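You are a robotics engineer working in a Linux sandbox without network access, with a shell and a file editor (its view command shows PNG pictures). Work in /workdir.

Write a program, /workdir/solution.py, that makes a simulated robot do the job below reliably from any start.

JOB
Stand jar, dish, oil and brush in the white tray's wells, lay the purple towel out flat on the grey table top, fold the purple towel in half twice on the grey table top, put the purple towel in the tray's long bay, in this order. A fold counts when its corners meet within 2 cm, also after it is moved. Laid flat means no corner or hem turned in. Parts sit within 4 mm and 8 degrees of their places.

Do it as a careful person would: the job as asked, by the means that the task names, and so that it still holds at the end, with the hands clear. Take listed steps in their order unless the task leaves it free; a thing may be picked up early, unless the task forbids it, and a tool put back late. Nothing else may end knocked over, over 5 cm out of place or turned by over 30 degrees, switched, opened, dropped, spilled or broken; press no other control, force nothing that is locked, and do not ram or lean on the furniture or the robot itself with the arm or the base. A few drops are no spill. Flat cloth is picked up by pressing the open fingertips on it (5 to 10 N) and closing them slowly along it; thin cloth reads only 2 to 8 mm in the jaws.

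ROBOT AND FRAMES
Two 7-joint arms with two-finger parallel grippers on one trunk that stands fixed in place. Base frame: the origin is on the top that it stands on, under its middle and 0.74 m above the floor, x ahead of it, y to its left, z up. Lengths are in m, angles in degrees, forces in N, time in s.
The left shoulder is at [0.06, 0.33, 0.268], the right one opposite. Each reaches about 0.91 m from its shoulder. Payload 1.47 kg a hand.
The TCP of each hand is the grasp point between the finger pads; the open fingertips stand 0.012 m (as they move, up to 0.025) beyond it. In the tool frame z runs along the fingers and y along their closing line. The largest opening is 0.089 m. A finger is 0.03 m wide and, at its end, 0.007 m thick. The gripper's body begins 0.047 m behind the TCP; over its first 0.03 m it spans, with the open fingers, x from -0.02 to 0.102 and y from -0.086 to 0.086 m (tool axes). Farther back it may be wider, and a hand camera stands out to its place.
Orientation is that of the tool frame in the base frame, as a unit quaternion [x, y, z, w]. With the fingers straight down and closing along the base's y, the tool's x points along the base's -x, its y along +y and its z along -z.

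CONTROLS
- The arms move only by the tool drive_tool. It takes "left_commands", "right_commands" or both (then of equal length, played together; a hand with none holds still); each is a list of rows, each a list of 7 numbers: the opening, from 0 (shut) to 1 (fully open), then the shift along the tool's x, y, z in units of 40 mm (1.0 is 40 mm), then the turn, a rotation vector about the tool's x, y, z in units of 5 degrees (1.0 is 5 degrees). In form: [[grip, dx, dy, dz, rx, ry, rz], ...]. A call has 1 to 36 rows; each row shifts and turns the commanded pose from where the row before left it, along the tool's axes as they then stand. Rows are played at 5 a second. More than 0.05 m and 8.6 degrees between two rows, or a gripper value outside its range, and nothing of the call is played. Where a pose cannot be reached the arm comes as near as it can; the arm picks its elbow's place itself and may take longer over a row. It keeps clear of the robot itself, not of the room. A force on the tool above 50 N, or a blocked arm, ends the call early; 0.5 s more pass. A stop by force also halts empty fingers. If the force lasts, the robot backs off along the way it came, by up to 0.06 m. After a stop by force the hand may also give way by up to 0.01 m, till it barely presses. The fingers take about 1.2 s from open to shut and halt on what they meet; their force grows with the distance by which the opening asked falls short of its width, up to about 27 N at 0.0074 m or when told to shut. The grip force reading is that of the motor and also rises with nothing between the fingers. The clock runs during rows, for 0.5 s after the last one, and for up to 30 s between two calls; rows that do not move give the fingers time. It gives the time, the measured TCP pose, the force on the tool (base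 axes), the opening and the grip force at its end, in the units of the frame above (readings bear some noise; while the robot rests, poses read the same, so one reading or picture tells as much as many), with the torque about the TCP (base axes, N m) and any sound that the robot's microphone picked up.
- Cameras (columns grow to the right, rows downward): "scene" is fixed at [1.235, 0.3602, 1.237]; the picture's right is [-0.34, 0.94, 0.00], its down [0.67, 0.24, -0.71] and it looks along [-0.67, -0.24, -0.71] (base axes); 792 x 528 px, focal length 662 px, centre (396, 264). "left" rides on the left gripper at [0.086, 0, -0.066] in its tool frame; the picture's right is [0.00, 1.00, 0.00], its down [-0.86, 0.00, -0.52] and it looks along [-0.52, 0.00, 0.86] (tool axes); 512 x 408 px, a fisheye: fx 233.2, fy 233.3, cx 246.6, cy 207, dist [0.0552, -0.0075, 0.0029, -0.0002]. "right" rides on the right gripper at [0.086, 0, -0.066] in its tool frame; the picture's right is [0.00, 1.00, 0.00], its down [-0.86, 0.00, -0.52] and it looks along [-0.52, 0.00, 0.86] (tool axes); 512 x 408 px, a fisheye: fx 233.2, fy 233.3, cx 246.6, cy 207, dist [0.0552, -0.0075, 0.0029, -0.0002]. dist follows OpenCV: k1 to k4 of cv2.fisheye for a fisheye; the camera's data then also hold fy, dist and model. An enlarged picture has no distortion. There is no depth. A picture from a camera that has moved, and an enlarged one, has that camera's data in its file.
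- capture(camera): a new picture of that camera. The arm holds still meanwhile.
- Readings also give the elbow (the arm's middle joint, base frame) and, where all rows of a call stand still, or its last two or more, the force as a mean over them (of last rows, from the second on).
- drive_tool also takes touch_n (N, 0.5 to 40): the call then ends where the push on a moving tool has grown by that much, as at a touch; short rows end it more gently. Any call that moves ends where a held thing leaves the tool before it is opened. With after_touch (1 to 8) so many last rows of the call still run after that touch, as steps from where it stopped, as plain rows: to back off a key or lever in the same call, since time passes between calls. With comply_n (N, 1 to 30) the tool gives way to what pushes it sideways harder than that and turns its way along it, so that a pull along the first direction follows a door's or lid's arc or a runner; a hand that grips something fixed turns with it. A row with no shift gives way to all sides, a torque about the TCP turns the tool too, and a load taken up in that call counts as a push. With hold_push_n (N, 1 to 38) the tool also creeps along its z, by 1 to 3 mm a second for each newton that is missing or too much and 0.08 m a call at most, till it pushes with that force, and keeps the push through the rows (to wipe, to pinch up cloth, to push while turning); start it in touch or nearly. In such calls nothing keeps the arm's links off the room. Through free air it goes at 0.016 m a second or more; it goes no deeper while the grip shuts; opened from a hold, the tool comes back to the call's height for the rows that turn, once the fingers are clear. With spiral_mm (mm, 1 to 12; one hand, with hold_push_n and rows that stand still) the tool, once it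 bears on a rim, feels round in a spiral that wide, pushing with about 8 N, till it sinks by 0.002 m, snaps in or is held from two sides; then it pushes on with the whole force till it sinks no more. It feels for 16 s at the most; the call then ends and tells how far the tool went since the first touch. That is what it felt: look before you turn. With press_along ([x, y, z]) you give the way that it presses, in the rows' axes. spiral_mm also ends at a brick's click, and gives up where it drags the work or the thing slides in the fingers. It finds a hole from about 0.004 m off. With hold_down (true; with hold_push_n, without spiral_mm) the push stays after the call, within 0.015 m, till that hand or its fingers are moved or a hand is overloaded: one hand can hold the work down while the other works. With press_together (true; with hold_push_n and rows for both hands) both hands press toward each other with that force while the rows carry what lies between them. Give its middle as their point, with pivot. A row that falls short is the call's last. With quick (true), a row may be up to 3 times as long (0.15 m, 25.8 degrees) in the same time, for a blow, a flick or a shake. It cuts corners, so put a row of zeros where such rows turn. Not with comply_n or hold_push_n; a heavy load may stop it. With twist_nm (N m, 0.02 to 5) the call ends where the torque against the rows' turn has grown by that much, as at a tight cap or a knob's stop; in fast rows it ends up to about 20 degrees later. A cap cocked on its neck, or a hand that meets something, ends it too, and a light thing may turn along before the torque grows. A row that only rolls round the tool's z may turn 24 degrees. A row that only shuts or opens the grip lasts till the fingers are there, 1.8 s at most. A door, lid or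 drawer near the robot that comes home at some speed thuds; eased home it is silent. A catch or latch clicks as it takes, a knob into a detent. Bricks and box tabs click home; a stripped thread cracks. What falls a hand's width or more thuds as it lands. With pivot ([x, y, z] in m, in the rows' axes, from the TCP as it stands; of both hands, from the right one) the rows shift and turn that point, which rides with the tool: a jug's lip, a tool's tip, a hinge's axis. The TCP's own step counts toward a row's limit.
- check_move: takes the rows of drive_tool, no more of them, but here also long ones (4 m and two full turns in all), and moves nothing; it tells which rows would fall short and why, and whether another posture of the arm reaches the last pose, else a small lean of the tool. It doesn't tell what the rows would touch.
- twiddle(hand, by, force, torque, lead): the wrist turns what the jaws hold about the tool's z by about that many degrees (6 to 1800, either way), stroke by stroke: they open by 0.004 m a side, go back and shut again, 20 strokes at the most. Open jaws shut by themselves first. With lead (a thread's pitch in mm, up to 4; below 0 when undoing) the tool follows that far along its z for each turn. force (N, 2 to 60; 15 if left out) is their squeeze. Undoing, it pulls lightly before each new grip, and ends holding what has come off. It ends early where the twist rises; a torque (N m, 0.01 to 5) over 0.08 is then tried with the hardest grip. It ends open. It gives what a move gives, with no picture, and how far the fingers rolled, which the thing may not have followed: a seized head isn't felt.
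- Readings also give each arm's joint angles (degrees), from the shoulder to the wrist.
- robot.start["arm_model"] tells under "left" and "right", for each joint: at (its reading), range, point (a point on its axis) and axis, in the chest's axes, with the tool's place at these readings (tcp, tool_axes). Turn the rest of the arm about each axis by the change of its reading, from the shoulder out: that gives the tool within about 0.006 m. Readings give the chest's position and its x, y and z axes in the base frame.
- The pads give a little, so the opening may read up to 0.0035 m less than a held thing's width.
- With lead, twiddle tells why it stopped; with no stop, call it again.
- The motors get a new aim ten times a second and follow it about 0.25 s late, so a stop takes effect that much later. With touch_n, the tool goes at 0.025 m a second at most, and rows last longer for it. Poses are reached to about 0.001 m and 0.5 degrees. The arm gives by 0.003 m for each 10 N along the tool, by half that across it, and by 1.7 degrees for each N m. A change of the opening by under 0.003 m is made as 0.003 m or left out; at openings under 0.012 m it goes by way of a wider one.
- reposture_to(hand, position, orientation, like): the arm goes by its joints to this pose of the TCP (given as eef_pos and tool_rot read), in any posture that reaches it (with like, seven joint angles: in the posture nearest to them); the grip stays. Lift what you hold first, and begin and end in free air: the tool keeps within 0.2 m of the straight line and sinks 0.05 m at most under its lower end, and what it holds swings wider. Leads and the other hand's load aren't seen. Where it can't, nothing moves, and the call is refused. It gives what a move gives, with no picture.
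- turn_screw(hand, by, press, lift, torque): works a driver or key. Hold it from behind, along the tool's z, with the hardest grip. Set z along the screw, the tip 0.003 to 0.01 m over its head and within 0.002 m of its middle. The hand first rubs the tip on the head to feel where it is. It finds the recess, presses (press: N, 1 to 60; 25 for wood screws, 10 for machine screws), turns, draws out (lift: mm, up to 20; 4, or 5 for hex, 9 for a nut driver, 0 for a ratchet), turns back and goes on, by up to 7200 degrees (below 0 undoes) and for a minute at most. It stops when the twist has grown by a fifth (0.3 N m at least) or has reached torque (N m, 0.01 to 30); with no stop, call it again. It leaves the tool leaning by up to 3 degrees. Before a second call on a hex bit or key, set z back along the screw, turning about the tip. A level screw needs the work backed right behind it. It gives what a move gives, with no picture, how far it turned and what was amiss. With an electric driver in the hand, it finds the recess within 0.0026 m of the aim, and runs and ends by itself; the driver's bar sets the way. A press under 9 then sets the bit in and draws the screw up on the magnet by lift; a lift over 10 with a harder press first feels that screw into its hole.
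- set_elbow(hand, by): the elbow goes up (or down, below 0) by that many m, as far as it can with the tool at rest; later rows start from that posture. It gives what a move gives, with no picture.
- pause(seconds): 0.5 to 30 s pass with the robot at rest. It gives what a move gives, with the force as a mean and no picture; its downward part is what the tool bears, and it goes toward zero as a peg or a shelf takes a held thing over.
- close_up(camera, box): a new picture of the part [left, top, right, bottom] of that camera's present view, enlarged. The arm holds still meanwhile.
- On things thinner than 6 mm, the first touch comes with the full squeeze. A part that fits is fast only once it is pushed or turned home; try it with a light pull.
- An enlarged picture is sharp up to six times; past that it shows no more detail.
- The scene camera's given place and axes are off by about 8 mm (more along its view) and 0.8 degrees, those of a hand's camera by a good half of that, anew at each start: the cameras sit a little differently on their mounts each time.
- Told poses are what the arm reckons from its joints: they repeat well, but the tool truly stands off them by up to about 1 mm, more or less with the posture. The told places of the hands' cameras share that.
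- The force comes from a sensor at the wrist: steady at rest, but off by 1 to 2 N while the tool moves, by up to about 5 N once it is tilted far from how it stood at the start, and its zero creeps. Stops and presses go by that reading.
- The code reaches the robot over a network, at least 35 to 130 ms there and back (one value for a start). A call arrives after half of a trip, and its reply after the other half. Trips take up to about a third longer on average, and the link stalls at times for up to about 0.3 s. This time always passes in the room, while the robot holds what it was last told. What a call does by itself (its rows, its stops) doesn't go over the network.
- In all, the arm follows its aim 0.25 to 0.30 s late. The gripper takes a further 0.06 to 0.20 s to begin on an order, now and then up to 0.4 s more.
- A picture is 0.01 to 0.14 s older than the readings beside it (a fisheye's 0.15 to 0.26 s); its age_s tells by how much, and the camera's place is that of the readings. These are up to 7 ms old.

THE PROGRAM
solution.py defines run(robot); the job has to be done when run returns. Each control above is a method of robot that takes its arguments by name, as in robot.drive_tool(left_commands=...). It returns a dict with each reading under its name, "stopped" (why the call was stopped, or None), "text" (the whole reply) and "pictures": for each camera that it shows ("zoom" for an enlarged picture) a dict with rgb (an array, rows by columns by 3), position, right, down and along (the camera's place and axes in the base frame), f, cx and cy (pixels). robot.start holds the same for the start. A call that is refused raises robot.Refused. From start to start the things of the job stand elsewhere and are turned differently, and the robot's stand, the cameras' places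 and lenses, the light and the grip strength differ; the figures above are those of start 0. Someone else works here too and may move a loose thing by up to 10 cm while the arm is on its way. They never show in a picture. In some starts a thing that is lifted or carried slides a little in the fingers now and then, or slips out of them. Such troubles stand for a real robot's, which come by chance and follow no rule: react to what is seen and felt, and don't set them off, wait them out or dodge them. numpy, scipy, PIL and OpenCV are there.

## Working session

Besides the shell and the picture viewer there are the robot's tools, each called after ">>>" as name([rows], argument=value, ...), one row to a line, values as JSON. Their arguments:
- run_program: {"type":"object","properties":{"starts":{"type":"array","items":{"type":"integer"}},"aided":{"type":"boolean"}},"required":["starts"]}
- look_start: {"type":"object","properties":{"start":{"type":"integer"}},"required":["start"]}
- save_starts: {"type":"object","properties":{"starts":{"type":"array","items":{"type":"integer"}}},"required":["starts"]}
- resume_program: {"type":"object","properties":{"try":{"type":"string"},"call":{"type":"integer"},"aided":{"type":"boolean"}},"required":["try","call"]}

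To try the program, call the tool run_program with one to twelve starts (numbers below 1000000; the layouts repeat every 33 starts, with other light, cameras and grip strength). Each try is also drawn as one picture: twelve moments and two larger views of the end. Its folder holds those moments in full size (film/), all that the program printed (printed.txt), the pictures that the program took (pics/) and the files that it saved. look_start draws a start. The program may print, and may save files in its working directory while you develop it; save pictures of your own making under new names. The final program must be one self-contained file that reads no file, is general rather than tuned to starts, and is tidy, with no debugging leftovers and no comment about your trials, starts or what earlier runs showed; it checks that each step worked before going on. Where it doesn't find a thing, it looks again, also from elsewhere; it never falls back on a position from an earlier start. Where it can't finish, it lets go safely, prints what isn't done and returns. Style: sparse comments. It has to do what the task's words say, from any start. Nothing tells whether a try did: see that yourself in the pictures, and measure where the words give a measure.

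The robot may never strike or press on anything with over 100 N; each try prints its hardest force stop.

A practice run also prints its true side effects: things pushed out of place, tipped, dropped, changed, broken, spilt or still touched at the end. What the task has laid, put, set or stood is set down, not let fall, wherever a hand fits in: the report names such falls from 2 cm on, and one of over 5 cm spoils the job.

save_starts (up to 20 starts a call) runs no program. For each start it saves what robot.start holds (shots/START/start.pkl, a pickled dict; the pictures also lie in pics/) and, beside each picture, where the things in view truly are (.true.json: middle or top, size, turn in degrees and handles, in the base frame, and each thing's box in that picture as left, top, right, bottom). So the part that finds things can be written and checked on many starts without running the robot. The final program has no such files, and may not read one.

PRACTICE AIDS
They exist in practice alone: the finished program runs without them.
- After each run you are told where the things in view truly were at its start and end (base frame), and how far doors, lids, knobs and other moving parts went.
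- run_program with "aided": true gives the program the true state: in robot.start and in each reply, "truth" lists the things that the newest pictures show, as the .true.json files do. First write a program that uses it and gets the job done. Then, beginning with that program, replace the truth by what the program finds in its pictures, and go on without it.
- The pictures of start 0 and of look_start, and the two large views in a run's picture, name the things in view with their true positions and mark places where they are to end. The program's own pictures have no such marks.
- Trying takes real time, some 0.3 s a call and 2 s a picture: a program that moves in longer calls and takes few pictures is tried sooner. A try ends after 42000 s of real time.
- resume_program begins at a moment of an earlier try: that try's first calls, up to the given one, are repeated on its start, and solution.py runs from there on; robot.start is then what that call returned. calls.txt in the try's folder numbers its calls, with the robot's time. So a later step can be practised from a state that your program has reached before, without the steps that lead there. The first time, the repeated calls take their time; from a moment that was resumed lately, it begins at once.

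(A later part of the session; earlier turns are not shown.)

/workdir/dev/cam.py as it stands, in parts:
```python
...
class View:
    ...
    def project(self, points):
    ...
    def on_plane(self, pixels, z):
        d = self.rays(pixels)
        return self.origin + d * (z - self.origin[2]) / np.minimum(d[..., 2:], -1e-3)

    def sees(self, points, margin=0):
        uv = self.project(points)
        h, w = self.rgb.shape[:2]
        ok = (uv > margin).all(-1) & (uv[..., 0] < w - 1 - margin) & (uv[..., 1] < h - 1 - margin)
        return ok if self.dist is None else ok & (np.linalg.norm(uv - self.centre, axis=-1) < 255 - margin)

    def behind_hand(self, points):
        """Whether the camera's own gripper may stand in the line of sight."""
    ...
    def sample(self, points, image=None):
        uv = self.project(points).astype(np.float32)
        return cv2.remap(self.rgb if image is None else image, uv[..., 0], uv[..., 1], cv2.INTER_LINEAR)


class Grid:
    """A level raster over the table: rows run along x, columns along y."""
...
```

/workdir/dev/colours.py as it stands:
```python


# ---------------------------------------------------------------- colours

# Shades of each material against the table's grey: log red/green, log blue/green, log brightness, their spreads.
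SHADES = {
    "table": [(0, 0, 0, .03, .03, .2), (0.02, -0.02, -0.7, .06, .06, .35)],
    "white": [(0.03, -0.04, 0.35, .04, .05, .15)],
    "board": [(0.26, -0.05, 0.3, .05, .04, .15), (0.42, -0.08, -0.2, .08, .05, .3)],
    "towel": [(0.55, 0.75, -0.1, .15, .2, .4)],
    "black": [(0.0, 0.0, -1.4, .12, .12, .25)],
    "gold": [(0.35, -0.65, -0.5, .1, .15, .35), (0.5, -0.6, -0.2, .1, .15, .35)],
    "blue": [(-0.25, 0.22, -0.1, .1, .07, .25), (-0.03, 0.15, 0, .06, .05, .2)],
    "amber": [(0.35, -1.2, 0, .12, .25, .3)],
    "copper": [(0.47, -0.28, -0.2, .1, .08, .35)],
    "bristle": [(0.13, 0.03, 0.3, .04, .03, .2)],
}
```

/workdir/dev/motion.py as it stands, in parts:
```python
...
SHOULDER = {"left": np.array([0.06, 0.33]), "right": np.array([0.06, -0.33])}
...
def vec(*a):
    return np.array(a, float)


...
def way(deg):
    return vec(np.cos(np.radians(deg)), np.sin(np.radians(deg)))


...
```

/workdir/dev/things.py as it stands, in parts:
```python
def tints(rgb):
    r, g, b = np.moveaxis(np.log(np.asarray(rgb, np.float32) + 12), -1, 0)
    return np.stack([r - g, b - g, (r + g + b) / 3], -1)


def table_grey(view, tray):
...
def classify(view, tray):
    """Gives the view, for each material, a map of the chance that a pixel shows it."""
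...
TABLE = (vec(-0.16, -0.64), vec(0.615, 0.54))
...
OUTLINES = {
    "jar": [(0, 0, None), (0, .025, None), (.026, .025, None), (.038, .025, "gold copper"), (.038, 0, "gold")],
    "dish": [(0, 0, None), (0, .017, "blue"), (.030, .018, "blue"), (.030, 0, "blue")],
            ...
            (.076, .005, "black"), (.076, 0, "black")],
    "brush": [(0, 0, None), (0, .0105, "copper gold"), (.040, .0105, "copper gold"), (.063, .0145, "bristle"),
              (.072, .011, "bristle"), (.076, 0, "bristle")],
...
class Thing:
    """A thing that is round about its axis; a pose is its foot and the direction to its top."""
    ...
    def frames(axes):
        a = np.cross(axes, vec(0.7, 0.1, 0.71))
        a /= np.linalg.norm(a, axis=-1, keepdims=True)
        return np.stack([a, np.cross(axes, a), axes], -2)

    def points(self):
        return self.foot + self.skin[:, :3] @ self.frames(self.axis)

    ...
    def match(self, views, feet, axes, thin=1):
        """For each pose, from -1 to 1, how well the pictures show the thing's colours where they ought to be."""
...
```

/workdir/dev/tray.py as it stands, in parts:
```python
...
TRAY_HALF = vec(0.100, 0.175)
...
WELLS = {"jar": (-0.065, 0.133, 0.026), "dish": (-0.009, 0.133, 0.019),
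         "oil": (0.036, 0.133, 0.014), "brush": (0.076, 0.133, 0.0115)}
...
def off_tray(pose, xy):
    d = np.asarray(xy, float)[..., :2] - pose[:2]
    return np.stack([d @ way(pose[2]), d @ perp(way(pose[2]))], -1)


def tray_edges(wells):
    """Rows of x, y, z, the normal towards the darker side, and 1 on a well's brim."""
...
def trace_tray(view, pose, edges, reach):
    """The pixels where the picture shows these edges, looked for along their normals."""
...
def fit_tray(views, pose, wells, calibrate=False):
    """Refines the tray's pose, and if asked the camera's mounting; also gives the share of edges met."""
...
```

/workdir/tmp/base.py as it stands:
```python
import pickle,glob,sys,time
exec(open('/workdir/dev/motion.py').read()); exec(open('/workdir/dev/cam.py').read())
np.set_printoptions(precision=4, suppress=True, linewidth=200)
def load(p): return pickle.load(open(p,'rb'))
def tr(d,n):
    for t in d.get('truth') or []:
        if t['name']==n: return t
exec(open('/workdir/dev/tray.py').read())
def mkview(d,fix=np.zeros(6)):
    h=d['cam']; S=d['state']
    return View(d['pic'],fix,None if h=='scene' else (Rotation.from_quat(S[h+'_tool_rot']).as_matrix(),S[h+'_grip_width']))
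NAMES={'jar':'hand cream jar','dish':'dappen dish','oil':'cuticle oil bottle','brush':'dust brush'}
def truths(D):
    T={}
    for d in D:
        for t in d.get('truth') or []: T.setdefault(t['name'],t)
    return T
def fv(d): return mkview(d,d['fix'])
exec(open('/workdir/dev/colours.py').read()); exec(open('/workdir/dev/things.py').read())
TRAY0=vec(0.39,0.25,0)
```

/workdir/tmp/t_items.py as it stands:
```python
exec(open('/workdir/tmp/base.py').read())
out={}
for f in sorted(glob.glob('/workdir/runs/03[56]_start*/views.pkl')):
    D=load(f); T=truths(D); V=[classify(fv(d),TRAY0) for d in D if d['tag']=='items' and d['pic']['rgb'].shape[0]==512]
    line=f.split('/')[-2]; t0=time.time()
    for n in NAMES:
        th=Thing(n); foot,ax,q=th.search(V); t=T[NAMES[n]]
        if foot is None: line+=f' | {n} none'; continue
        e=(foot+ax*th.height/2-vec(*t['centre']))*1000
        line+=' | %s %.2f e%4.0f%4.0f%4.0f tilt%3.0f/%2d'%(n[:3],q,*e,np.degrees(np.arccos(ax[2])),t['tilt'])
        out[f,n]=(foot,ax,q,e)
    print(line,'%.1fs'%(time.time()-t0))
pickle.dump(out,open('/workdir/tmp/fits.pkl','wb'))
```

View /workdir/tmp/a.jpg

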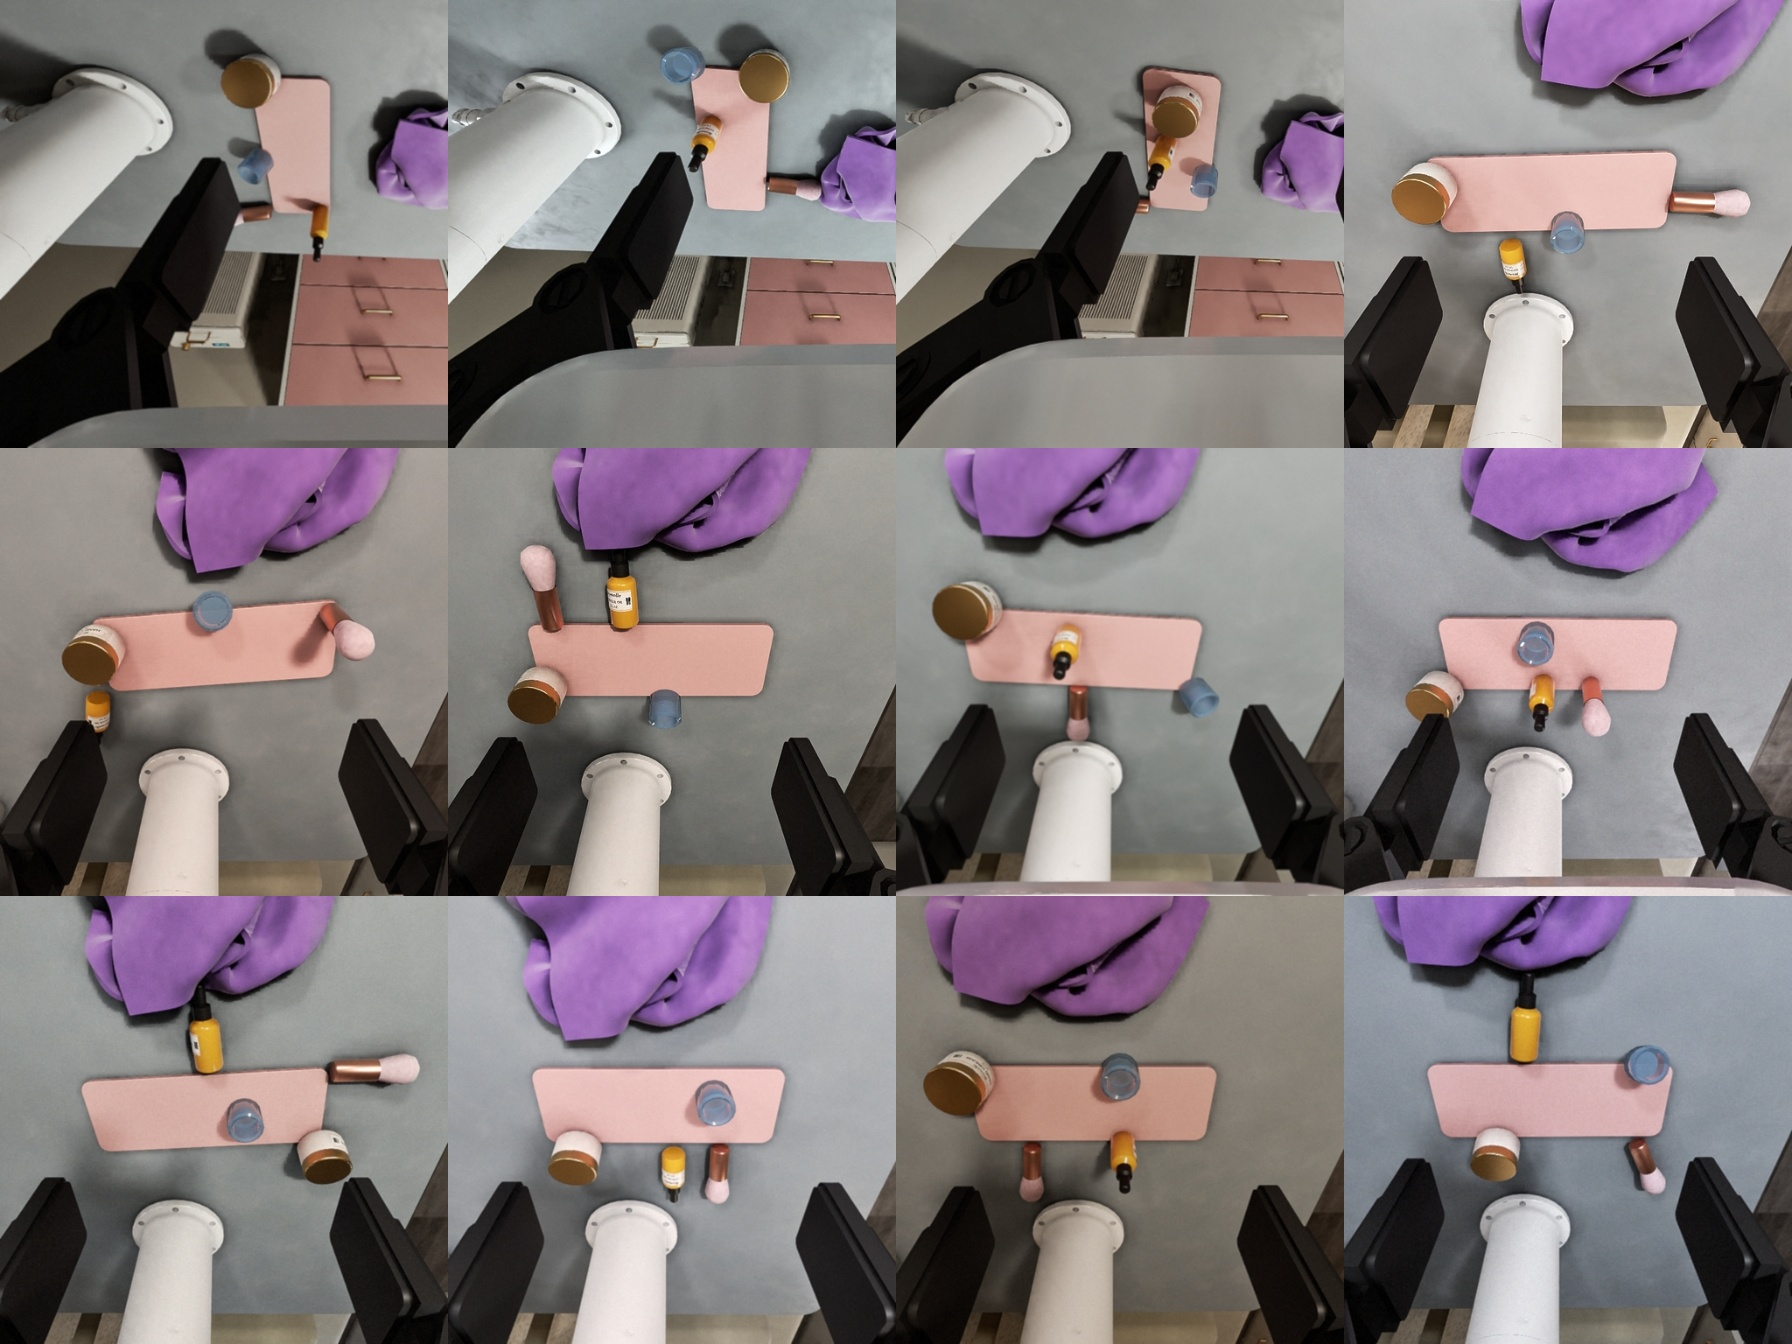

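```bash
cd /workdir && cat > tmp/label.py <<'E'
exec(open('/workdir/tmp/base.py').read())
import collections
LAB={"jar":[(0.003,0.023,'white'),(0.028,0.036,'lidside'),(0.0379,0.039,'gold')],
     "dish":[(0.003,0.031,'blue')],
     "oil":[(0.002,0.012,'amber'),(0.037,0.044,'amber'),(0.05,0.074,'black')],
     "brush":[(0.003,0.037,'copper'),(0.044,0.074,'bristle')]}
def trueposes(T,V):
    P={}
    for n in NAMES:
        th=Thing(n); t=T.get(NAMES[n])
        if t is None: continue
        c=vec(*t['centre']); tl=np.radians(t['tilt'])
        az=np.arange(0,360,3.); axes=np.column_stack([np.sin(tl)*way(az).T,np.full(len(az),np.cos(tl))])
        m=th.match(V,c-axes*th.height/2,axes); k=m.argmax()
        th.axis=axes[k]; th.foot=c-axes[k]*th.height/2; P[n]=th
    return P
def sil(view,th,grow=0):
    m=np.zeros(view.rgb.shape[:2],np.uint8)
    cv2.fillConvexPoly(m,cv2.convexHull(view.project(th.points()).astype(np.int32)),1)
    return cv2.dilate(m,np.ones((2*grow+1,)*2,np.uint8))>0
if __name__=='__main__':
  S=collections.defaultdict(list)
  for f in sorted(glob.glob('/workdir/runs/0[3-9]*_start*/views.pkl')):
    D=load(f); D=[d for d in D if d['tag']=='items' and d['pic']['rgb'].shape[0]==512]
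    if not D: continue
    T=truths(D); V=[classify(fv(d),TRAY0) for d in D]
    P=trueposes(T,V)
    for v in V:
        tint=(tints(cv2.GaussianBlur(v.rgb,(0,0),0.8))-table_grey(v,TRAY0)).astype(np.float32)
        sils={n:sil(v,th,3) for n,th in P.items()}
        for n,th in P.items():
            pts=th.points(); nr=th.skin[:,3:6]@th.frames(th.axis); e=v.origin-pts; e/=np.linalg.norm(e,axis=1,keepdims=True)
            ok=((nr*e).sum(1)>0.5)&v.sees(pts,3)&~v.behind_hand(pts)
            uv=v.project(pts).round().astype(int).clip(0,511)
            for m,o in P.items():
                if m!=n and np.linalg.norm(o.middle-v.origin)<np.linalg.norm(th.middle-v.origin): ok&=~sils[m][uv[:,1],uv[:,0]]
            for lo,hi,lab in LAB[n]:
                k=ok&(th.skin[:,2]>=lo)&(th.skin[:,2]<=hi)
                if lab=='gold': k&=np.linalg.norm(th.skin[:,:2],axis=1)<0.021
                S[lab].append(tint[uv[k,1],uv[k,0]])
        anyi=np.any(list(sils.values()),0)
        g=Grid((0.15,-0.6),(0.42,-0.15),0.004).points(0.003).reshape(-1,3); g=g[v.sees(g,3)&~v.behind_hand(g)]
        uv=v.project(g).round().astype(int); k=~anyi[uv[:,1],uv[:,0]]; t=tint[uv[k,1],uv[k,0]]; g=g[k]
        tow=(t[:,1]>0.3)&(t[:,0]>0.2)
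        onb=(np.abs(g[:,0]-0.265)<0.06)&(np.abs(g[:,1]+0.37)<0.15)&(t[:,0]>0.15)&~tow
        S['towel'].append(t[tow]); S['board'].append(t[onb]); S['table'].append(t[~tow&~onb&(t[:,2]>-1.3)&(t[:,0]<0.12)&(np.linalg.norm(g[:,:2]-SHOULDER['right'],axis=1)>0.13)])
  S={k:np.vstack(v) for k,v in S.items()}
  pickle.dump(S,open('/workdir/tmp/labels.pkl','wb'))
  cols=dict(white=(255,255,255),lidside=(0,100,200),gold=(0,180,180),blue=(255,120,0),amber=(0,255,255),black=(90,90,90),copper=(0,0,255),bristle=(255,180,255),towel=(200,0,160),board=(0,200,0),table=(160,160,100))
  im=np.zeros((900,1500,3),np.uint8)
  for k in ['table','board','towel','black','white','lidside','gold','blue','amber','copper','bristle']:
    x=S[k]; print(k,len(x),np.median(x,0),np.percentile(x,10,0),np.percentile(x,90,0))
    x=x[np.random.permutation(len(x))[:2500]]
    for a,b,c in x:
        cv2.circle(im,(int(250+a*500),int(300-b*350)),1,cols[k],-1); cv2.circle(im,(int(1000+a*500),int(300-c*300)),1,cols[k],-1)
  cv2.imwrite('/workdir/tmp/a.jpg',im)
E
python3 tmp/label.py
```

```text
Traceback (most recent call last):
  File "/workdir/tmp/label.py", line 24, in <module>
    D=load(f); D=[d for d in D if d['tag']=='items' and d['pic']['rgb'].shape[0]==512]
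                                  ~^^^^^^^
KeyError: 'tag'
```

View /workdir/tmp/a.jpg

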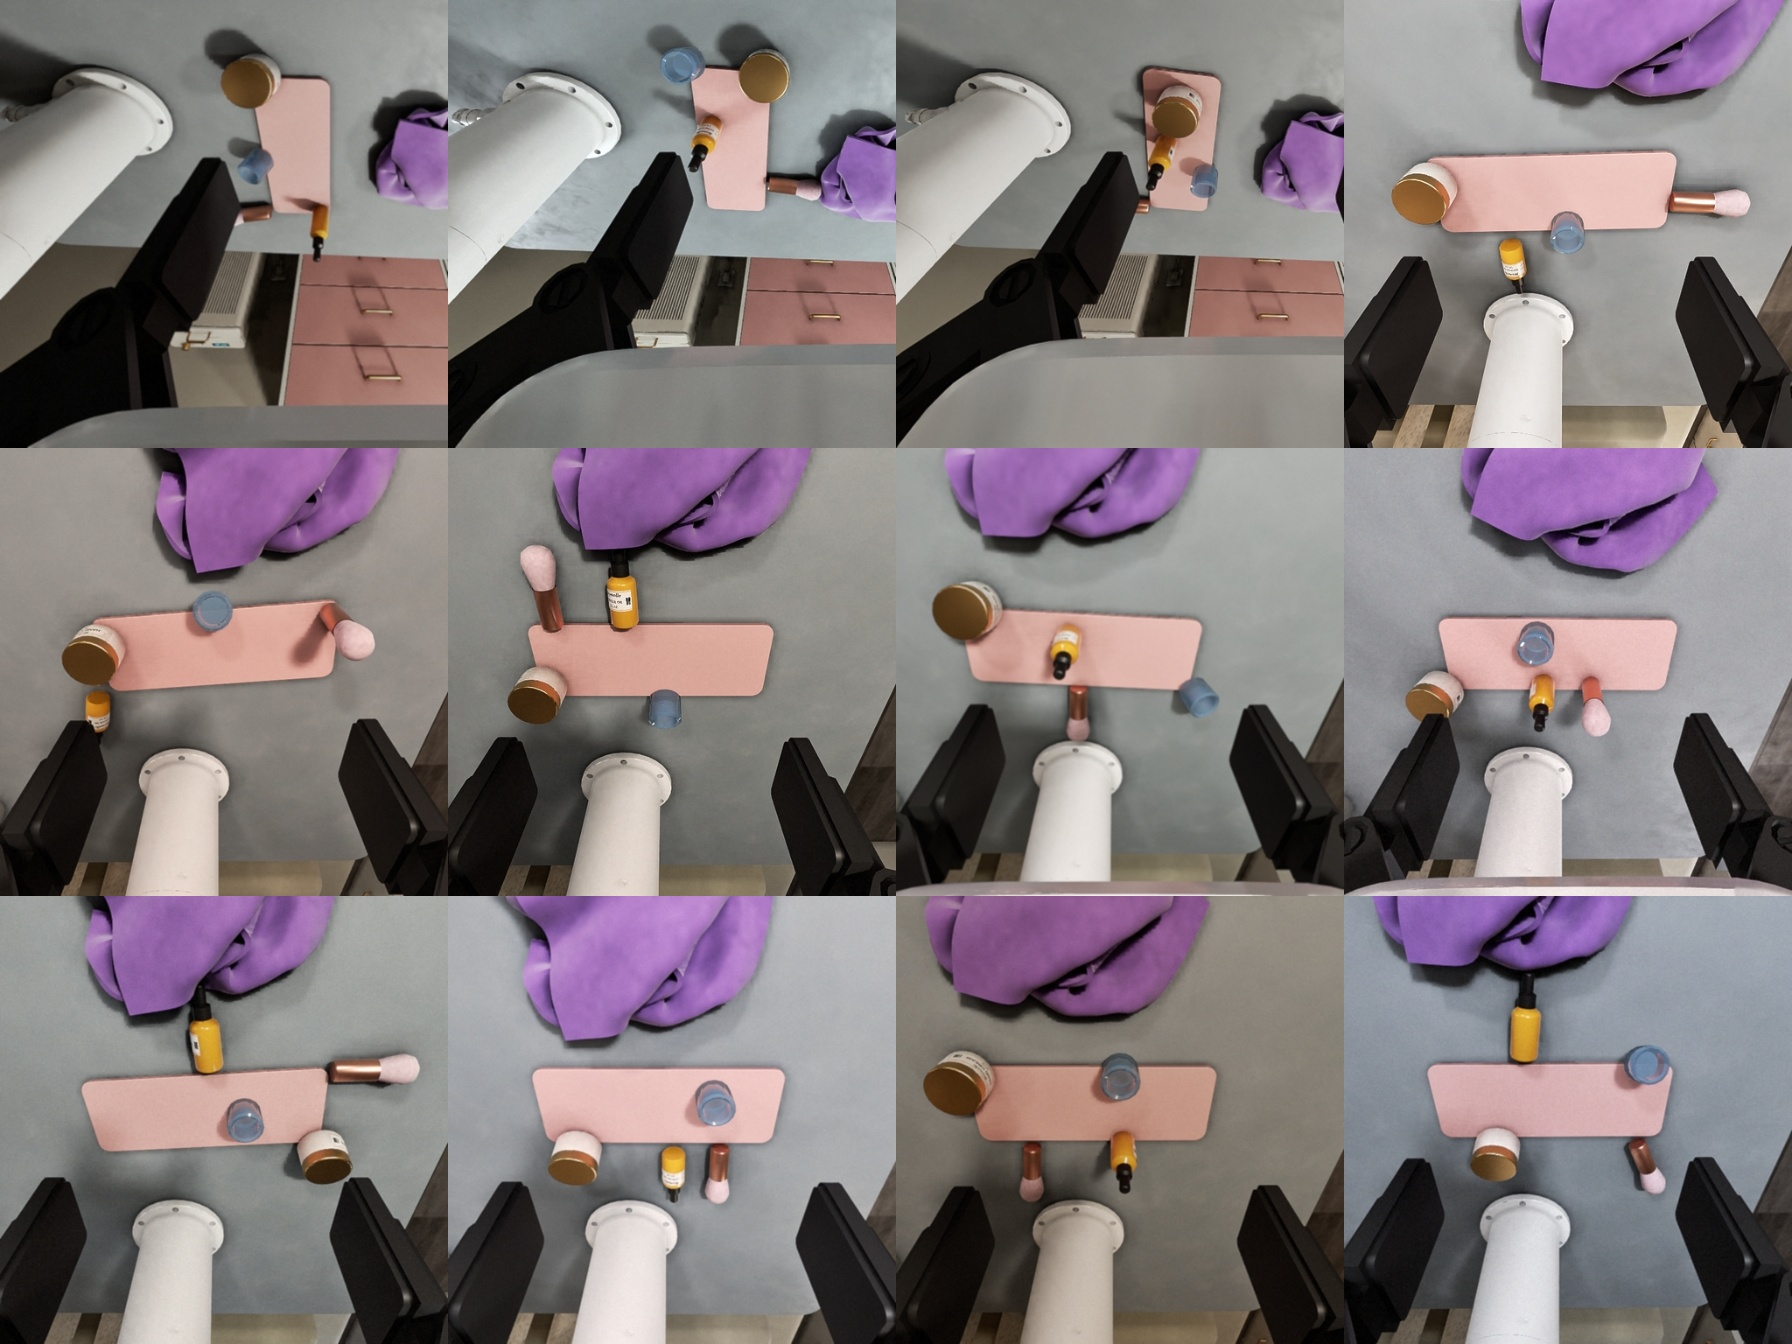

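```bash
cd /workdir && rm -f runs/029_start*/views.pkl runs/030_start*/views.pkl; sed -i "s/d\['tag'\]=='items'/d.get('tag')=='items'/" tmp/label.py && python3 tmp/label.py && echo OK
```

```text
table 144369 [-0.0025  0.0037  0.0233] [-0.0139 -0.0063 -0.1792] [0.0086 0.014  0.1314]
board 43078 [ 0.2066 -0.0336  0.2278] [ 0.1739 -0.0461  0.0973] [ 0.2574 -0.0224  0.3288]
towel 16384 [ 0.3645  0.5019 -0.1598] [ 0.2895  0.3861 -0.9801] [0.4062 0.5683 0.008 ]
black 959 [ 0.0945 -0.0387 -1.4948] [ 0.0309 -0.1096 -1.922 ] [ 0.3009  0.0241 -0.6365]
white 530 [ 0.0902 -0.0461  0.222 ] [ 0.0506 -0.0694  0.0142] [ 0.1751 -0.0287  0.3452]
lidside 248 [ 0.3734 -0.4381 -0.4099] [ 0.2218 -0.4965 -0.641 ] [ 0.5353 -0.2906 -0.1487]
gold 1495 [ 0.332 -0.537 -0.734] [ 0.2863 -0.6148 -0.9841] [ 0.3708 -0.4556 -0.3801]
blue 2817 [-0.0632  0.1305 -0.1411] [-0.1606  0.0802 -0.3649] [ 0.0579  0.1705 -0.0087]
amber 1345 [ 0.319  -0.921  -0.2219] [ 0.2151 -1.1349 -0.7344] [ 0.5175 -0.5197  0.0112]
copper 1586 [ 0.4471 -0.2057 -0.5168] [ 0.2525 -0.2631 -0.7986] [ 0.5779 -0.1113 -0.063 ]
bristle 1890 [0.1514 0.0149 0.2584] [ 0.1079 -0.0047 -0.1286] [0.2364 0.0342 0.3884]
OK
```

View /workdir/tmp/a.jpg

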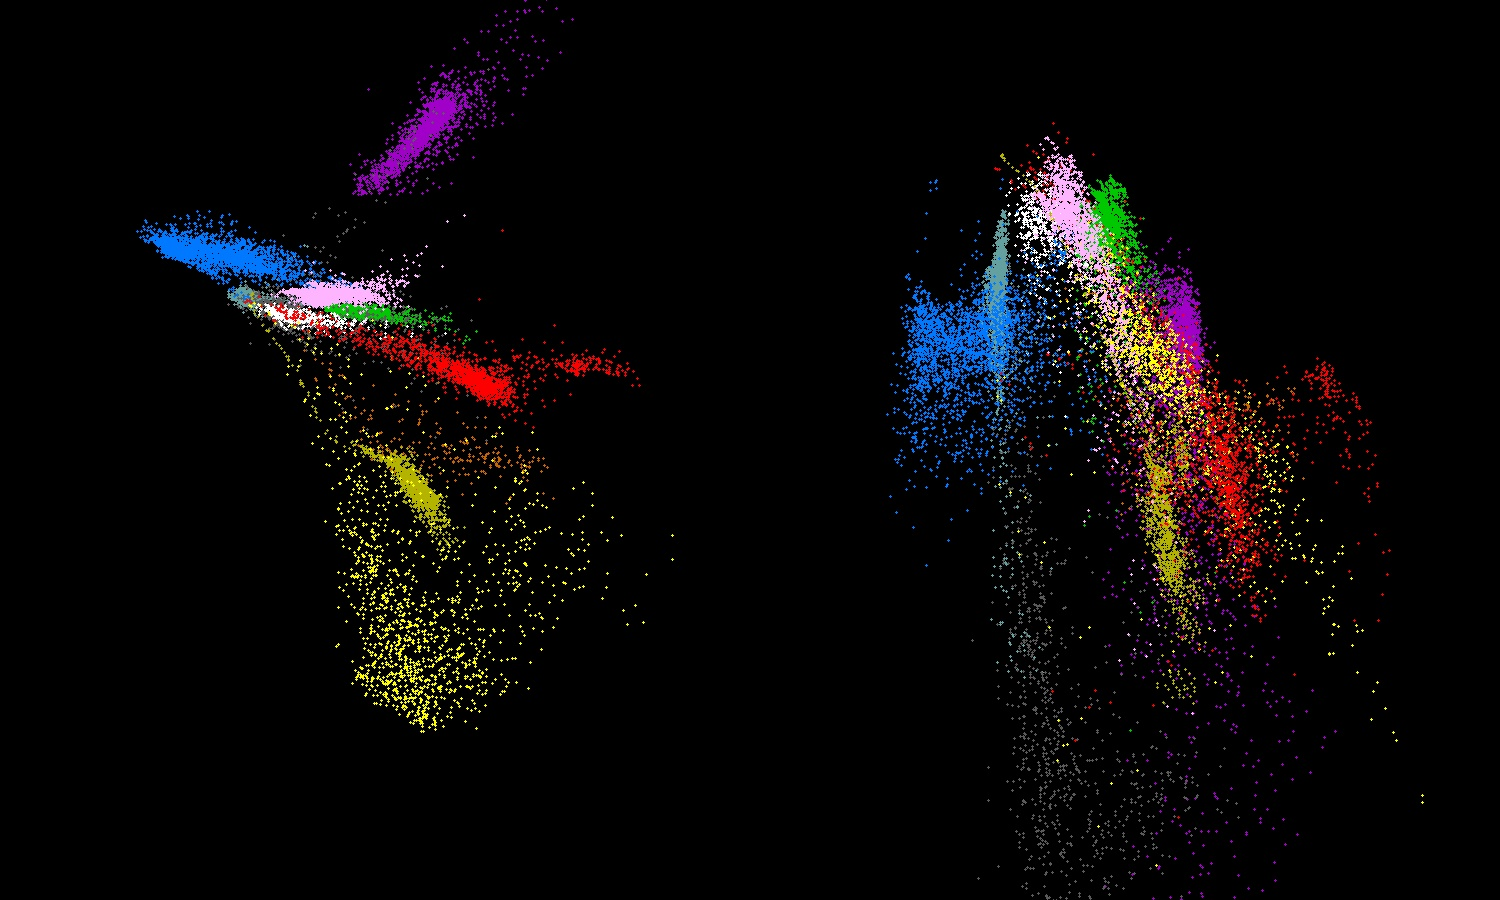

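```bash
cd /workdir && cat > tmp/fitcol.py <<'E'
import pickle,numpy as np
S=pickle.load(open('/workdir/tmp/labels.pkl','rb'))
S['gold']=np.vstack([S['gold']]+[S['lidside']]*2); del S['lidside']
K=dict(table=2,white=2,board=2,towel=2,black=2,gold=2,blue=2,amber=3,copper=3,bristle=2)
rng=np.random.default_rng(0)
# drop obvious mislabels
S['blue']=S['blue'][S['blue'][:,1]>0.05]; S['copper']=S['copper'][(S['copper'][:,1]<-0.08)&(S['copper'][:,0]>0.17)]
S['amber']=S['amber'][S['amber'][:,1]<-0.5]; S['black']=S['black'][S['black'][:,2]<-0.9]; S['bristle']=S['bristle'][S['bristle'][:,0]>0.06]
txt='SHADES = {\n'
for k,n in K.items():
    x=S[k]; x=x[rng.permutation(len(x))[:20000]]
    o=np.argsort(x[:,2]); mu=np.array([np.median(x[c],0) for c in np.array_split(o,n)]); sd=np.tile(x.std(0),(n,1)); pi=np.ones(n)/n
    for it in range(60):
        d=(((x[:,None]-mu)/sd)**2).sum(-1); L=pi*(1+d/8)**-5.5/sd.prod(1); r=L/L.sum(1,keepdims=True); u=r*11/(8+d)
        mu=(u[...,None]*x[:,None]).sum(0)/u.sum(0)[:,None]
        sd=np.sqrt((u[...,None]*(x[:,None]-mu)**2).sum(0)/r.sum(0)[:,None]); sd=np.sqrt(sd**2+np.array([.012,.009,.07])**2)
        pi=np.ones(n)/n
    txt+=f'    "{k}": ['+', '.join('('+', '.join([f'{a:.2f}' for a in m]+[f'{a:.3f}'[1:] if a<0.05 else f'{a:.2f}'[1:] for a in s])+')' for m,s in zip(mu,sd))+'],\n'
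print(txt+'}')
E
python3 tmp/fitcol.py
```

```text
SHADES = {
    "table": [(-0.00, 0.00, -0.05, .018, .014, .23), (-0.00, 0.00, 0.03, .015, .012, .11)],
    "white": [(0.14, -0.06, 0.12, .049, .017, .15), (0.08, -0.04, 0.26, .027, .015, .11)],
    "board": [(0.23, -0.04, 0.19, .040, .013, .16), (0.20, -0.03, 0.24, .025, .012, .09)],
    "towel": [(0.34, 0.45, -0.49, .07, .09, .49), (0.37, 0.51, -0.13, .023, .032, .13)],
    "black": [(0.22, -0.05, -1.68, .09, .11, .24), (0.08, -0.04, -1.45, .035, .033, .33)],
    "gold": [(0.34, -0.55, -0.77, .026, .045, .19), (0.34, -0.43, -0.40, .11, .07, .20)],
    "blue": [(-0.12, 0.15, -0.19, .044, .024, .15), (-0.01, 0.11, -0.13, .06, .026, .13)],
    "amber": [(0.49, -0.85, -0.63, .09, .17, .23), (0.33, -1.06, -0.22, .046, .09, .11), (0.25, -0.80, -0.05, .039, .15, .13)],
    "copper": [(0.47, -0.24, -0.64, .030, .026, .16), (0.51, -0.20, -0.42, .12, .023, .17), (0.33, -0.15, -0.37, .06, .033, .32)],
    "bristle": [(0.21, 0.02, -0.01, .038, .021, .22), (0.14, 0.01, 0.30, .028, .016, .11)],
}
```

```bash
cd /workdir && cat > dev/colours.py <<'E'


# ---------------------------------------------------------------- colours

# Shades of each material against the table's grey: log red/green, log blue/green, log brightness, their spreads.
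SHADES = {
    "table": [(0, 0, 0.02, .016, .014, .13), (0.01, 0, -0.5, .025, .02, .35)],
    "white": [(0.12, -0.06, 0.1, .05, .02, .2), (0.05, -0.03, 0.3, .03, .02, .13)],
    "board": [(0.26, -0.05, 0.05, .06, .018, .25), (0.20, -0.03, 0.24, .03, .014, .1)],
    "towel": [(0.32, 0.42, -0.6, .09, .13, .5), (0.37, 0.51, -0.13, .04, .06, .16)],
    "black": [(0.18, -0.05, -1.7, .1, .11, .27), (0.05, -0.03, -1.45, .045, .04, .33)],
    "gold": [(0.34, -0.55, -0.75, .035, .06, .22), (0.34, -0.43, -0.4, .11, .07, .22)],
    "blue": [(-0.12, 0.15, -0.2, .05, .03, .18), (-0.01, 0.11, -0.13, .06, .028, .16)],
    "amber": [(0.49, -0.85, -0.6, .09, .17, .23), (0.33, -1.06, -0.22, .05, .1, .13), (0.25, -0.8, -0.05, .045, .15, .14)],
    "copper": [(0.47, -0.24, -0.64, .04, .033, .19), (0.53, -0.2, -0.42, .12, .03, .19), (0.33, -0.15, -0.37, .06, .035, .3)],
    "bristle": [(0.21, 0.02, -0.05, .04, .022, .25), (0.14, 0.01, 0.3, .03, .017, .12)],
}


def tints(rgb):
    r, g, b = np.moveaxis(np.log(np.asarray(rgb, np.float32) + 12), -1, 0)
    return np.stack([r - g, b - g, (r + g + b) / 3], -1)


def table_grey(view, tray):
    points = Grid(TABLE[0], TABLE[1], 0.006).points(0)
    bare = view.sees(points, 3) & ~view.behind_hand(points)
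    bare &= (np.abs(off_tray(tray, points)) > TRAY_HALF + 0.01).any(-1)
    tint = tints(view.sample(points))[bare]
    tint = tint[(np.abs(tint[:, :2]) < 0.17).all(1) & (tint[:, 2] > 3.8)]
    return np.median(tint, axis=0) if len(tint) > 30 else vec(0, 0, 4.9)


def classify(view, tray):
    """Gives the view, for each material, a map of the chance that a pixel shows it."""
    tint = (tints(cv2.GaussianBlur(view.rgb, (0, 0), 0.8)) - table_grey(view, tray)).astype(np.float32)
    like = {}
    for name, shades in SHADES.items():
        like[name] = sum((1 + (((tint - s[:3]) / s[3:]) ** 2).sum(-1) / 8) ** -5.5 / s[3:].prod()
                         for s in np.array(shades, np.float32)) / len(shades)
    total = sum(like.values())
    view.chance = {name: (x / total).astype(np.float32) for name, x in like.items()}
    return view
E
sed -i 's/(0, .025, None), (.026, .025, None), (.038, .025, "gold copper")/(0, .025, None), (.026, .025, "white"), (.038, .025, "gold")/; s/"copper gold"/"copper"/g' dev/things.py
python3 tmp/t_items.py
cat > tmp/t_cls.py <<'E'
exec(open('/workdir/tmp/base.py').read())
cols=dict(white=(255,255,255),gold=(0,140,140),blue=(255,120,0),amber=(0,255,255),black=(0,0,0),copper=(0,0,255),bristle=(255,180,255),towel=(200,0,160),board=(0,200,0),table=(110,110,110))
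def paint(v): return sum(v.chance[k][...,None]*np.array(c,np.float32) for k,c in cols.items()).astype(np.uint8)
if __name__=='__main__':
    ims=[]
    for f in sorted(glob.glob('/workdir/runs/036_start*/views.pkl'))[:12]:
        V=[d for d in load(f) if d['tag']=='items']; ims.append(cv2.resize(paint(classify(fv(V[1]),TRAY0)),(384,384)))
    cv2.imwrite('/workdir/tmp/a.jpg',np.vstack([np.hstack(ims[i:i+4]) for i in (0,4,8)]))
E
python3 tmp/t_cls.py
```

```text
035_start0 | jar 0.52 e  -1  -0   1 tilt 14/13 | dis 0.75 e  -2  -1   0 tilt 21/20 | oil 0.44 e   0   0   0 tilt  1/ 0 | bru 0.31 e   0  -1   1 tilt 86/86 1.2s
035_start1 | jar 0.58 e  -0  -0   1 tilt 14/14 | dis 0.59 e  -2   0   0 tilt 17/17 | oil 0.53 e  -1  -0   0 tilt  1/ 0 | bru 0.68 e   0  -1   1 tilt 86/86 1.0s
035_start2 | jar 0.47 e  -2  -1  -1 tilt  3/ 0 | dis 0.64 e   0   0   1 tilt  3/ 0 | oil 0.49 e  -1   0   0 tilt  1/ 0 | bru 0.44 e  -0  -0   3 tilt 87/86 1.3s
036_start11 | jar 0.44 e  -0   0  -4 tilt  2/ 0 | dis 0.42 e  -4   0   0 tilt 27/ 0 | oil 0.31 e   5   0   0 tilt 94/90 | bru 0.30 e   3   1   1 tilt 87/86 1.2s
036_start13 | jar 0.42 e  -1   0  -3 tilt  1/ 0 | dis 0.86 e   2  -1  -0 tilt 19/21 | oil 0.36 e   2   0   0 tilt 92/90 | bru 0.44 e  -2  -1  -2 tilt  3/ 0 1.2s
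036_start17 | jar 0.30 e  -2   1   0 tilt  3/ 0 | dis 0.44 e  -2   0  -2 tilt  9/19 | oil 0.57 e  -0   0   0 tilt 92/90 | bru 0.60 e  -0  -0   1 tilt 86/86 1.3s
036_start20 | jar 0.12 e   0   1  -3 tilt  4/13 | dis 0.66 e  -1  -0  -1 tilt 12/17 | oil 0.15 e  -1   0   0 tilt  2/ 0 | bru 0.49 e   2  -0   3 tilt 90/86 1.2s
036_start21 | jar 0.39 e  -1  -1   0 tilt 11/11 | dis 0.46 e  -2  -1  -1 tilt 11/ 0 | oil 0.31 e  -1  -0  -0 tilt  4/ 0 | bru 0.32 e  -4  -0  -2 tilt  0/ 0 1.1s
036_start23 | jar 0.39 e   0  -1  -0 tilt 12/13 | dis 0.34 e  -3   3  -0 tilt 25/ 0 | oil 0.69 e   0   0   1 tilt 87/88 | bru 0.43 e  -0   1   1 tilt 88/86 1.1s
036_start24 | jar 0.47 e  -0  -0   1 tilt 15/13 | dis 0.36 e  -5   0  -1 tilt 22/ 0 | oil 0.21 e   1   0   1 tilt 95/90 | bru 0.49 e  -0   1   2 tilt 90/86 1.1s
036_start28 | jar 0.43 e  -2  -0  -3 tilt  7/ 0 | dis 0.67 e   1   0  -1 tilt  2/ 0 | oil 0.30 e  -0  -1  -1 tilt  4/ 0 | bru 0.46 e   2  -0   1 tilt 87/86 1.2s
036_start30 | jar 0.45 e  -3   2  -1 tilt  8/11 | dis 0.76 e  -0  -0  -2 tilt 13/21 | oil 0.77 e  -1   1   0 tilt 91/90 | bru 0.37 e  -0   2   0 tilt 87/86 1.2s
036_start31 | jar 0.37 e  -5   2  -1 tilt 13/ 0 | dis 0.47 e  -6   0   1 tilt 32/ 0 | oil 0.49 e  -0   2  -2 tilt 74/70 | bru 0.54 e   0   1  -1 tilt 84/82 1.3s
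036_start4 | jar 0.41 e  -3   0  -3 tilt  4/ 0 | dis 0.53 e  -3   0  -2 tilt 10/20 | oil 0.22 e  -4  -0  -4 tilt  3/ 0 | bru 0.53 e  -1   1   0 tilt  5/ 0 1.2s
036_start7 | jar 0.31 e  -1   1  -0 tilt 11/13 | dis 0.24 e  -5  -1   1 tilt 28/ 0 | oil 0.61 e   1   1   0 tilt 91/90 | bru 0.43 e  -2  -0  -1 tilt  5/ 0 1.5s
```

View /workdir/tmp/a.jpg

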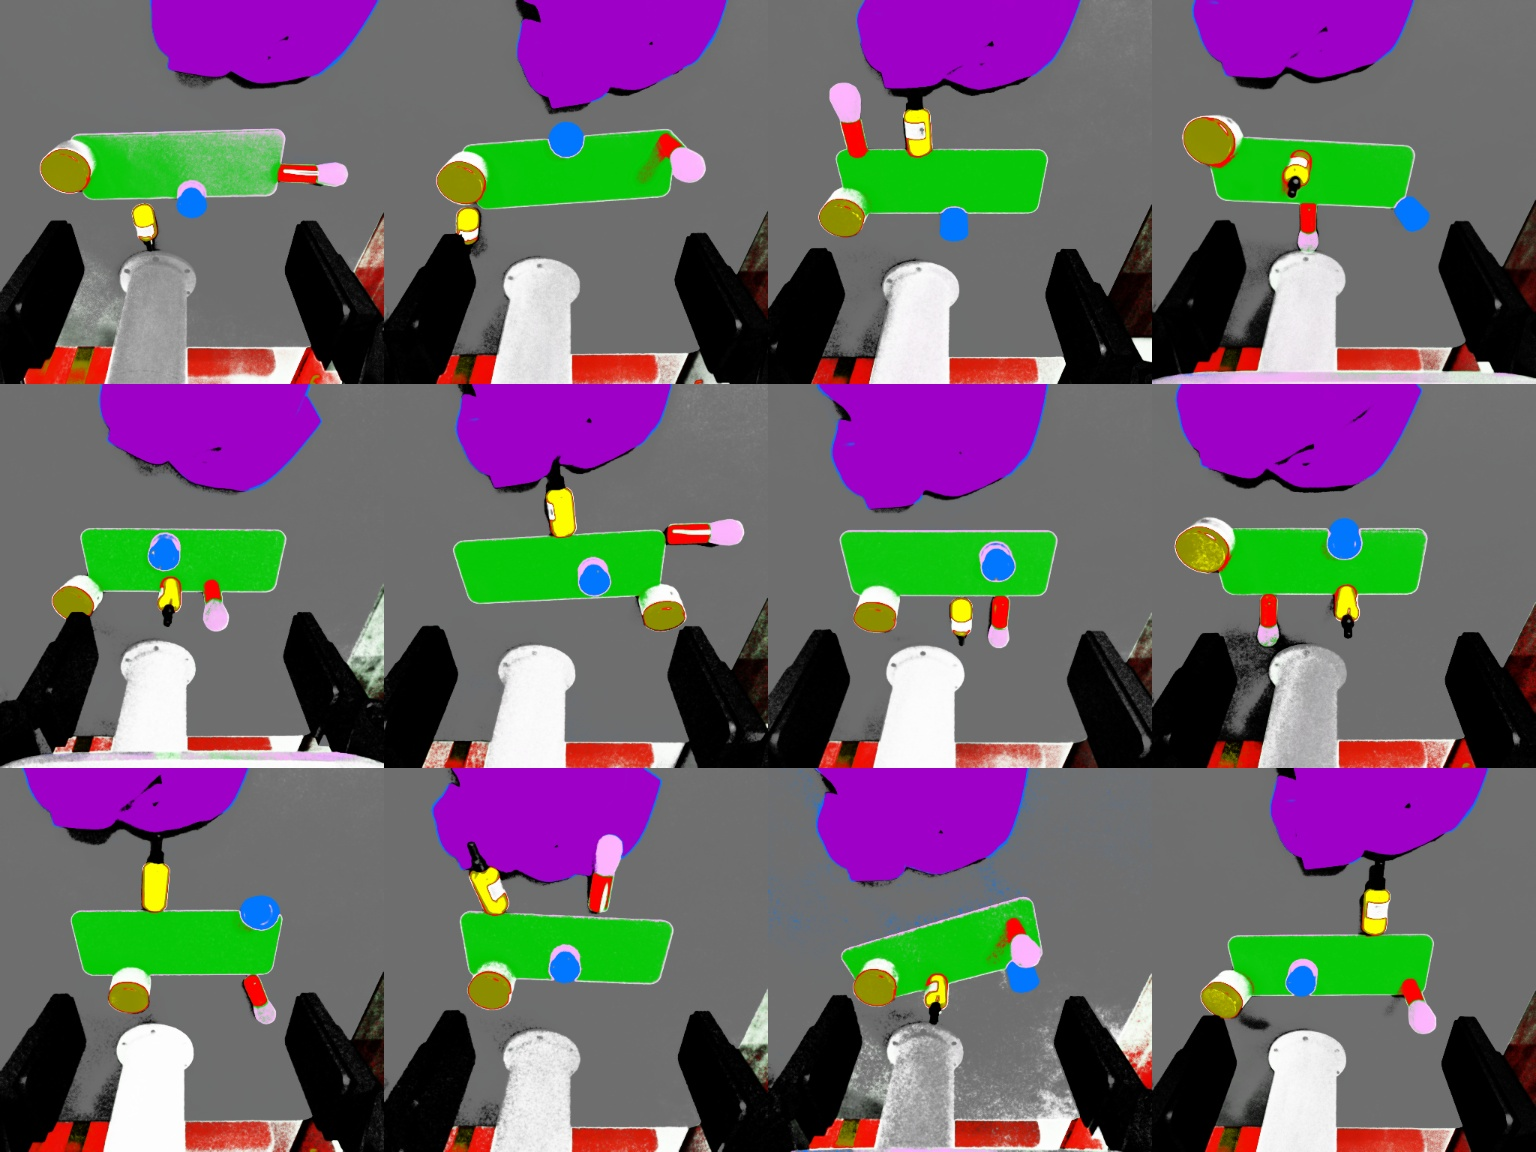

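```bash
cd /workdir && python3 - <<'E'
exec(open('/workdir/tmp/base.py').read())
S=load('shots/0/start.pkl')
for j in S['arm_model']['right']['joints'] if 'joints' in S['arm_model']['right'] else S['arm_model']['right']: print(j)
# well centres from the close views
for f in sorted(glob.glob('/workdir/runs/03[56]_start*/views.pkl')):
    D=load(f); W=[d for d in D if d['tag']=='wells']; V=[fv(d) for d in W]; t=tr(W[0],'manicure tray')
    pose,_,met=fit_tray(V,vec(*t['centre'][:2],t['yaw']),list(WELLS))
    line=f'{f[14:25]} met {met:.2f} d {(pose[:2]-t["centre"][:2])*1000} '
    for n,(x,y,r) in WELLS.items():
        e=tray_edges([n]); e=e[e[:,5]==1]; C=[]
        for v in V:
            px,ee=trace_tray(v,pose,e,0.003); P=off_tray(pose,v.on_plane(px,ee[:,2:3]))
            s=least_squares(lambda q:(np.linalg.norm(P-q[:2],axis=1)-q[2])/0.0002,[x,y,r],loss='cauchy').x; C.append(s)
        C=np.array(C); line+=' | %s %5.1f %5.1f r%4.1f (%4.1f %4.1f)'%(n[:3],*(C.mean(0)*1000),*((C[0]-C[1])[:2]*1000))
    print(line)
ims=[d['pic']['rgb'] for d in W]; cv2.imwrite('tmp/a.jpg',np.hstack(ims)[...,::-1])
E
```

```text
at
range
point
axis
slides
tcp
tool_axes
035_start0/ met 0.64 d [0.683  1.1311]  | jar -65.0 133.2 r25.6 (-0.5  0.7) | dis  -9.1 133.2 r18.6 (-0.7  0.6) | oil  35.8 133.2 r13.6 (-0.7  0.5) | bru  75.8 133.0 r10.9 (-0.4  0.4)
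035_start1/ met 0.65 d [-0.4771  0.4283]  | jar -64.9 133.0 r25.5 ( 0.8  0.1) | dis  -9.0 133.1 r18.4 ( 0.9 -0.1) | oil  35.9 133.2 r13.3 ( 0.8 -0.3) | bru  76.0 133.3 r10.6 ( 0.7 -0.4)
035_start2/ met 0.64 d [-0.4335  0.255 ]  | jar -65.0 132.9 r25.8 ( 0.3 -0.9) | dis  -9.0 133.2 r18.7 ( 0.4 -0.8) | oil  36.0 133.3 r13.7 ( 0.3 -0.8) | bru  76.0 133.3 r11.1 ( 0.5 -0.9)
036_start11 met 0.61 d [0.0553 1.6375]  | jar -64.9 133.1 r25.8 (-0.3  0.2) | dis  -9.1 133.1 r18.8 (-0.4  0.1) | oil  35.9 133.1 r13.9 (-0.6  0.1) | bru  75.9 133.0 r11.4 (-0.6 -0.0)
036_start13 met 0.59 d [0.5815 1.0046]  | jar -64.7 133.0 r25.7 ( 1.1 -0.2) | dis  -9.1 133.1 r18.8 ( 1.5 -0.2) | oil  35.7 133.2 r13.9 ( 1.5 -0.3) | bru  75.7 133.2 r11.4 ( 1.3 -0.5)
036_start17 met 0.60 d [0.3273 1.5477]  | jar -64.9 133.0 r25.8 (-0.0 -0.1) | dis  -9.0 133.1 r18.9 (-0.0 -0.1) | oil  35.9 133.1 r13.9 (-0.1 -0.1) | bru  75.9 133.1 r11.4 ( 0.0 -0.2)
036_start20 met 0.60 d [0.4158 1.2453]  | jar -64.7 133.1 r25.9 ( 0.7  0.4) | dis  -8.9 133.1 r19.0 ( 0.8  0.5) | oil  35.9 133.1 r14.1 ( 0.8  0.3) | bru  75.8 133.1 r11.6 ( 0.6  0.4)
036_start21 met 0.59 d [-0.1301  1.2096]  | jar -64.9 133.0 r25.8 ( 0.8  0.1) | dis  -8.9 133.1 r18.9 ( 1.0  0.0) | oil  36.1 133.2 r13.9 ( 1.1  0.0) | bru  76.1 133.2 r11.4 ( 1.2 -0.1)
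036_start23 met 0.63 d [0.078  0.5624]  | jar -65.0 133.1 r25.7 (-0.5  0.5) | dis  -9.1 133.2 r18.7 (-0.4  0.5) | oil  35.9 133.2 r13.7 (-0.2  0.4) | bru  75.9 133.1 r11.2 ( 0.0  0.3)
036_start24 met 0.60 d [-0.9136  0.3979]  | jar -64.9 133.1 r25.9 ( 0.3 -1.1) | dis  -9.0 133.2 r18.9 ( 0.4 -0.9) | oil  36.0 133.3 r14.0 ( 0.5 -0.8) | bru  76.0 133.3 r11.4 ( 0.6 -0.7)
036_start28 met 0.59 d [0.0576 0.9211]  | jar -65.0 133.1 r25.9 (-0.4 -0.0) | dis  -9.0 133.1 r18.9 (-0.4 -0.1) | oil  36.0 133.1 r14.0 (-0.3 -0.1) | bru  76.1 133.0 r11.5 (-0.3 -0.2)
036_start30 met 0.59 d [-0.5111  0.851 ]  | jar -65.1 133.1 r25.9 ( 0.6 -0.7) | dis  -9.1 133.2 r18.9 ( 0.7 -0.6) | oil  36.0 133.2 r14.0 ( 0.6 -0.6) | bru  76.1 133.2 r11.4 ( 0.5 -0.6)
036_start31 met 0.59 d [-0.5588  0.9177]  | jar -64.8 133.0 r25.8 ( 0.4 -0.9) | dis  -9.0 133.2 r18.9 ( 0.3 -0.8) | oil  35.9 133.2 r13.9 ( 0.2 -0.8) | bru  75.8 133.2 r11.4 ( 0.2 -0.7)
036_start4/ met 0.59 d [0.1865 0.2789]  | jar -64.8 133.0 r25.8 ( 0.5 -0.0) | dis  -9.0 133.1 r18.8 ( 0.5  0.1) | oil  35.9 133.1 r13.9 ( 0.7 -0.0) | bru  75.8 133.2 r11.4 ( 0.8 -0.1)
036_start7/ met 0.60 d [-0.4257  0.5898]  | jar -64.7 133.0 r25.7 ( 0.7 -0.5) | dis  -9.0 133.1 r18.8 ( 0.7 -0.4) | oil  35.8 133.1 r13.9 ( 0.5 -0.4) | bru  75.7 133.2 r11.4 ( 0.4 -0.3)
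```

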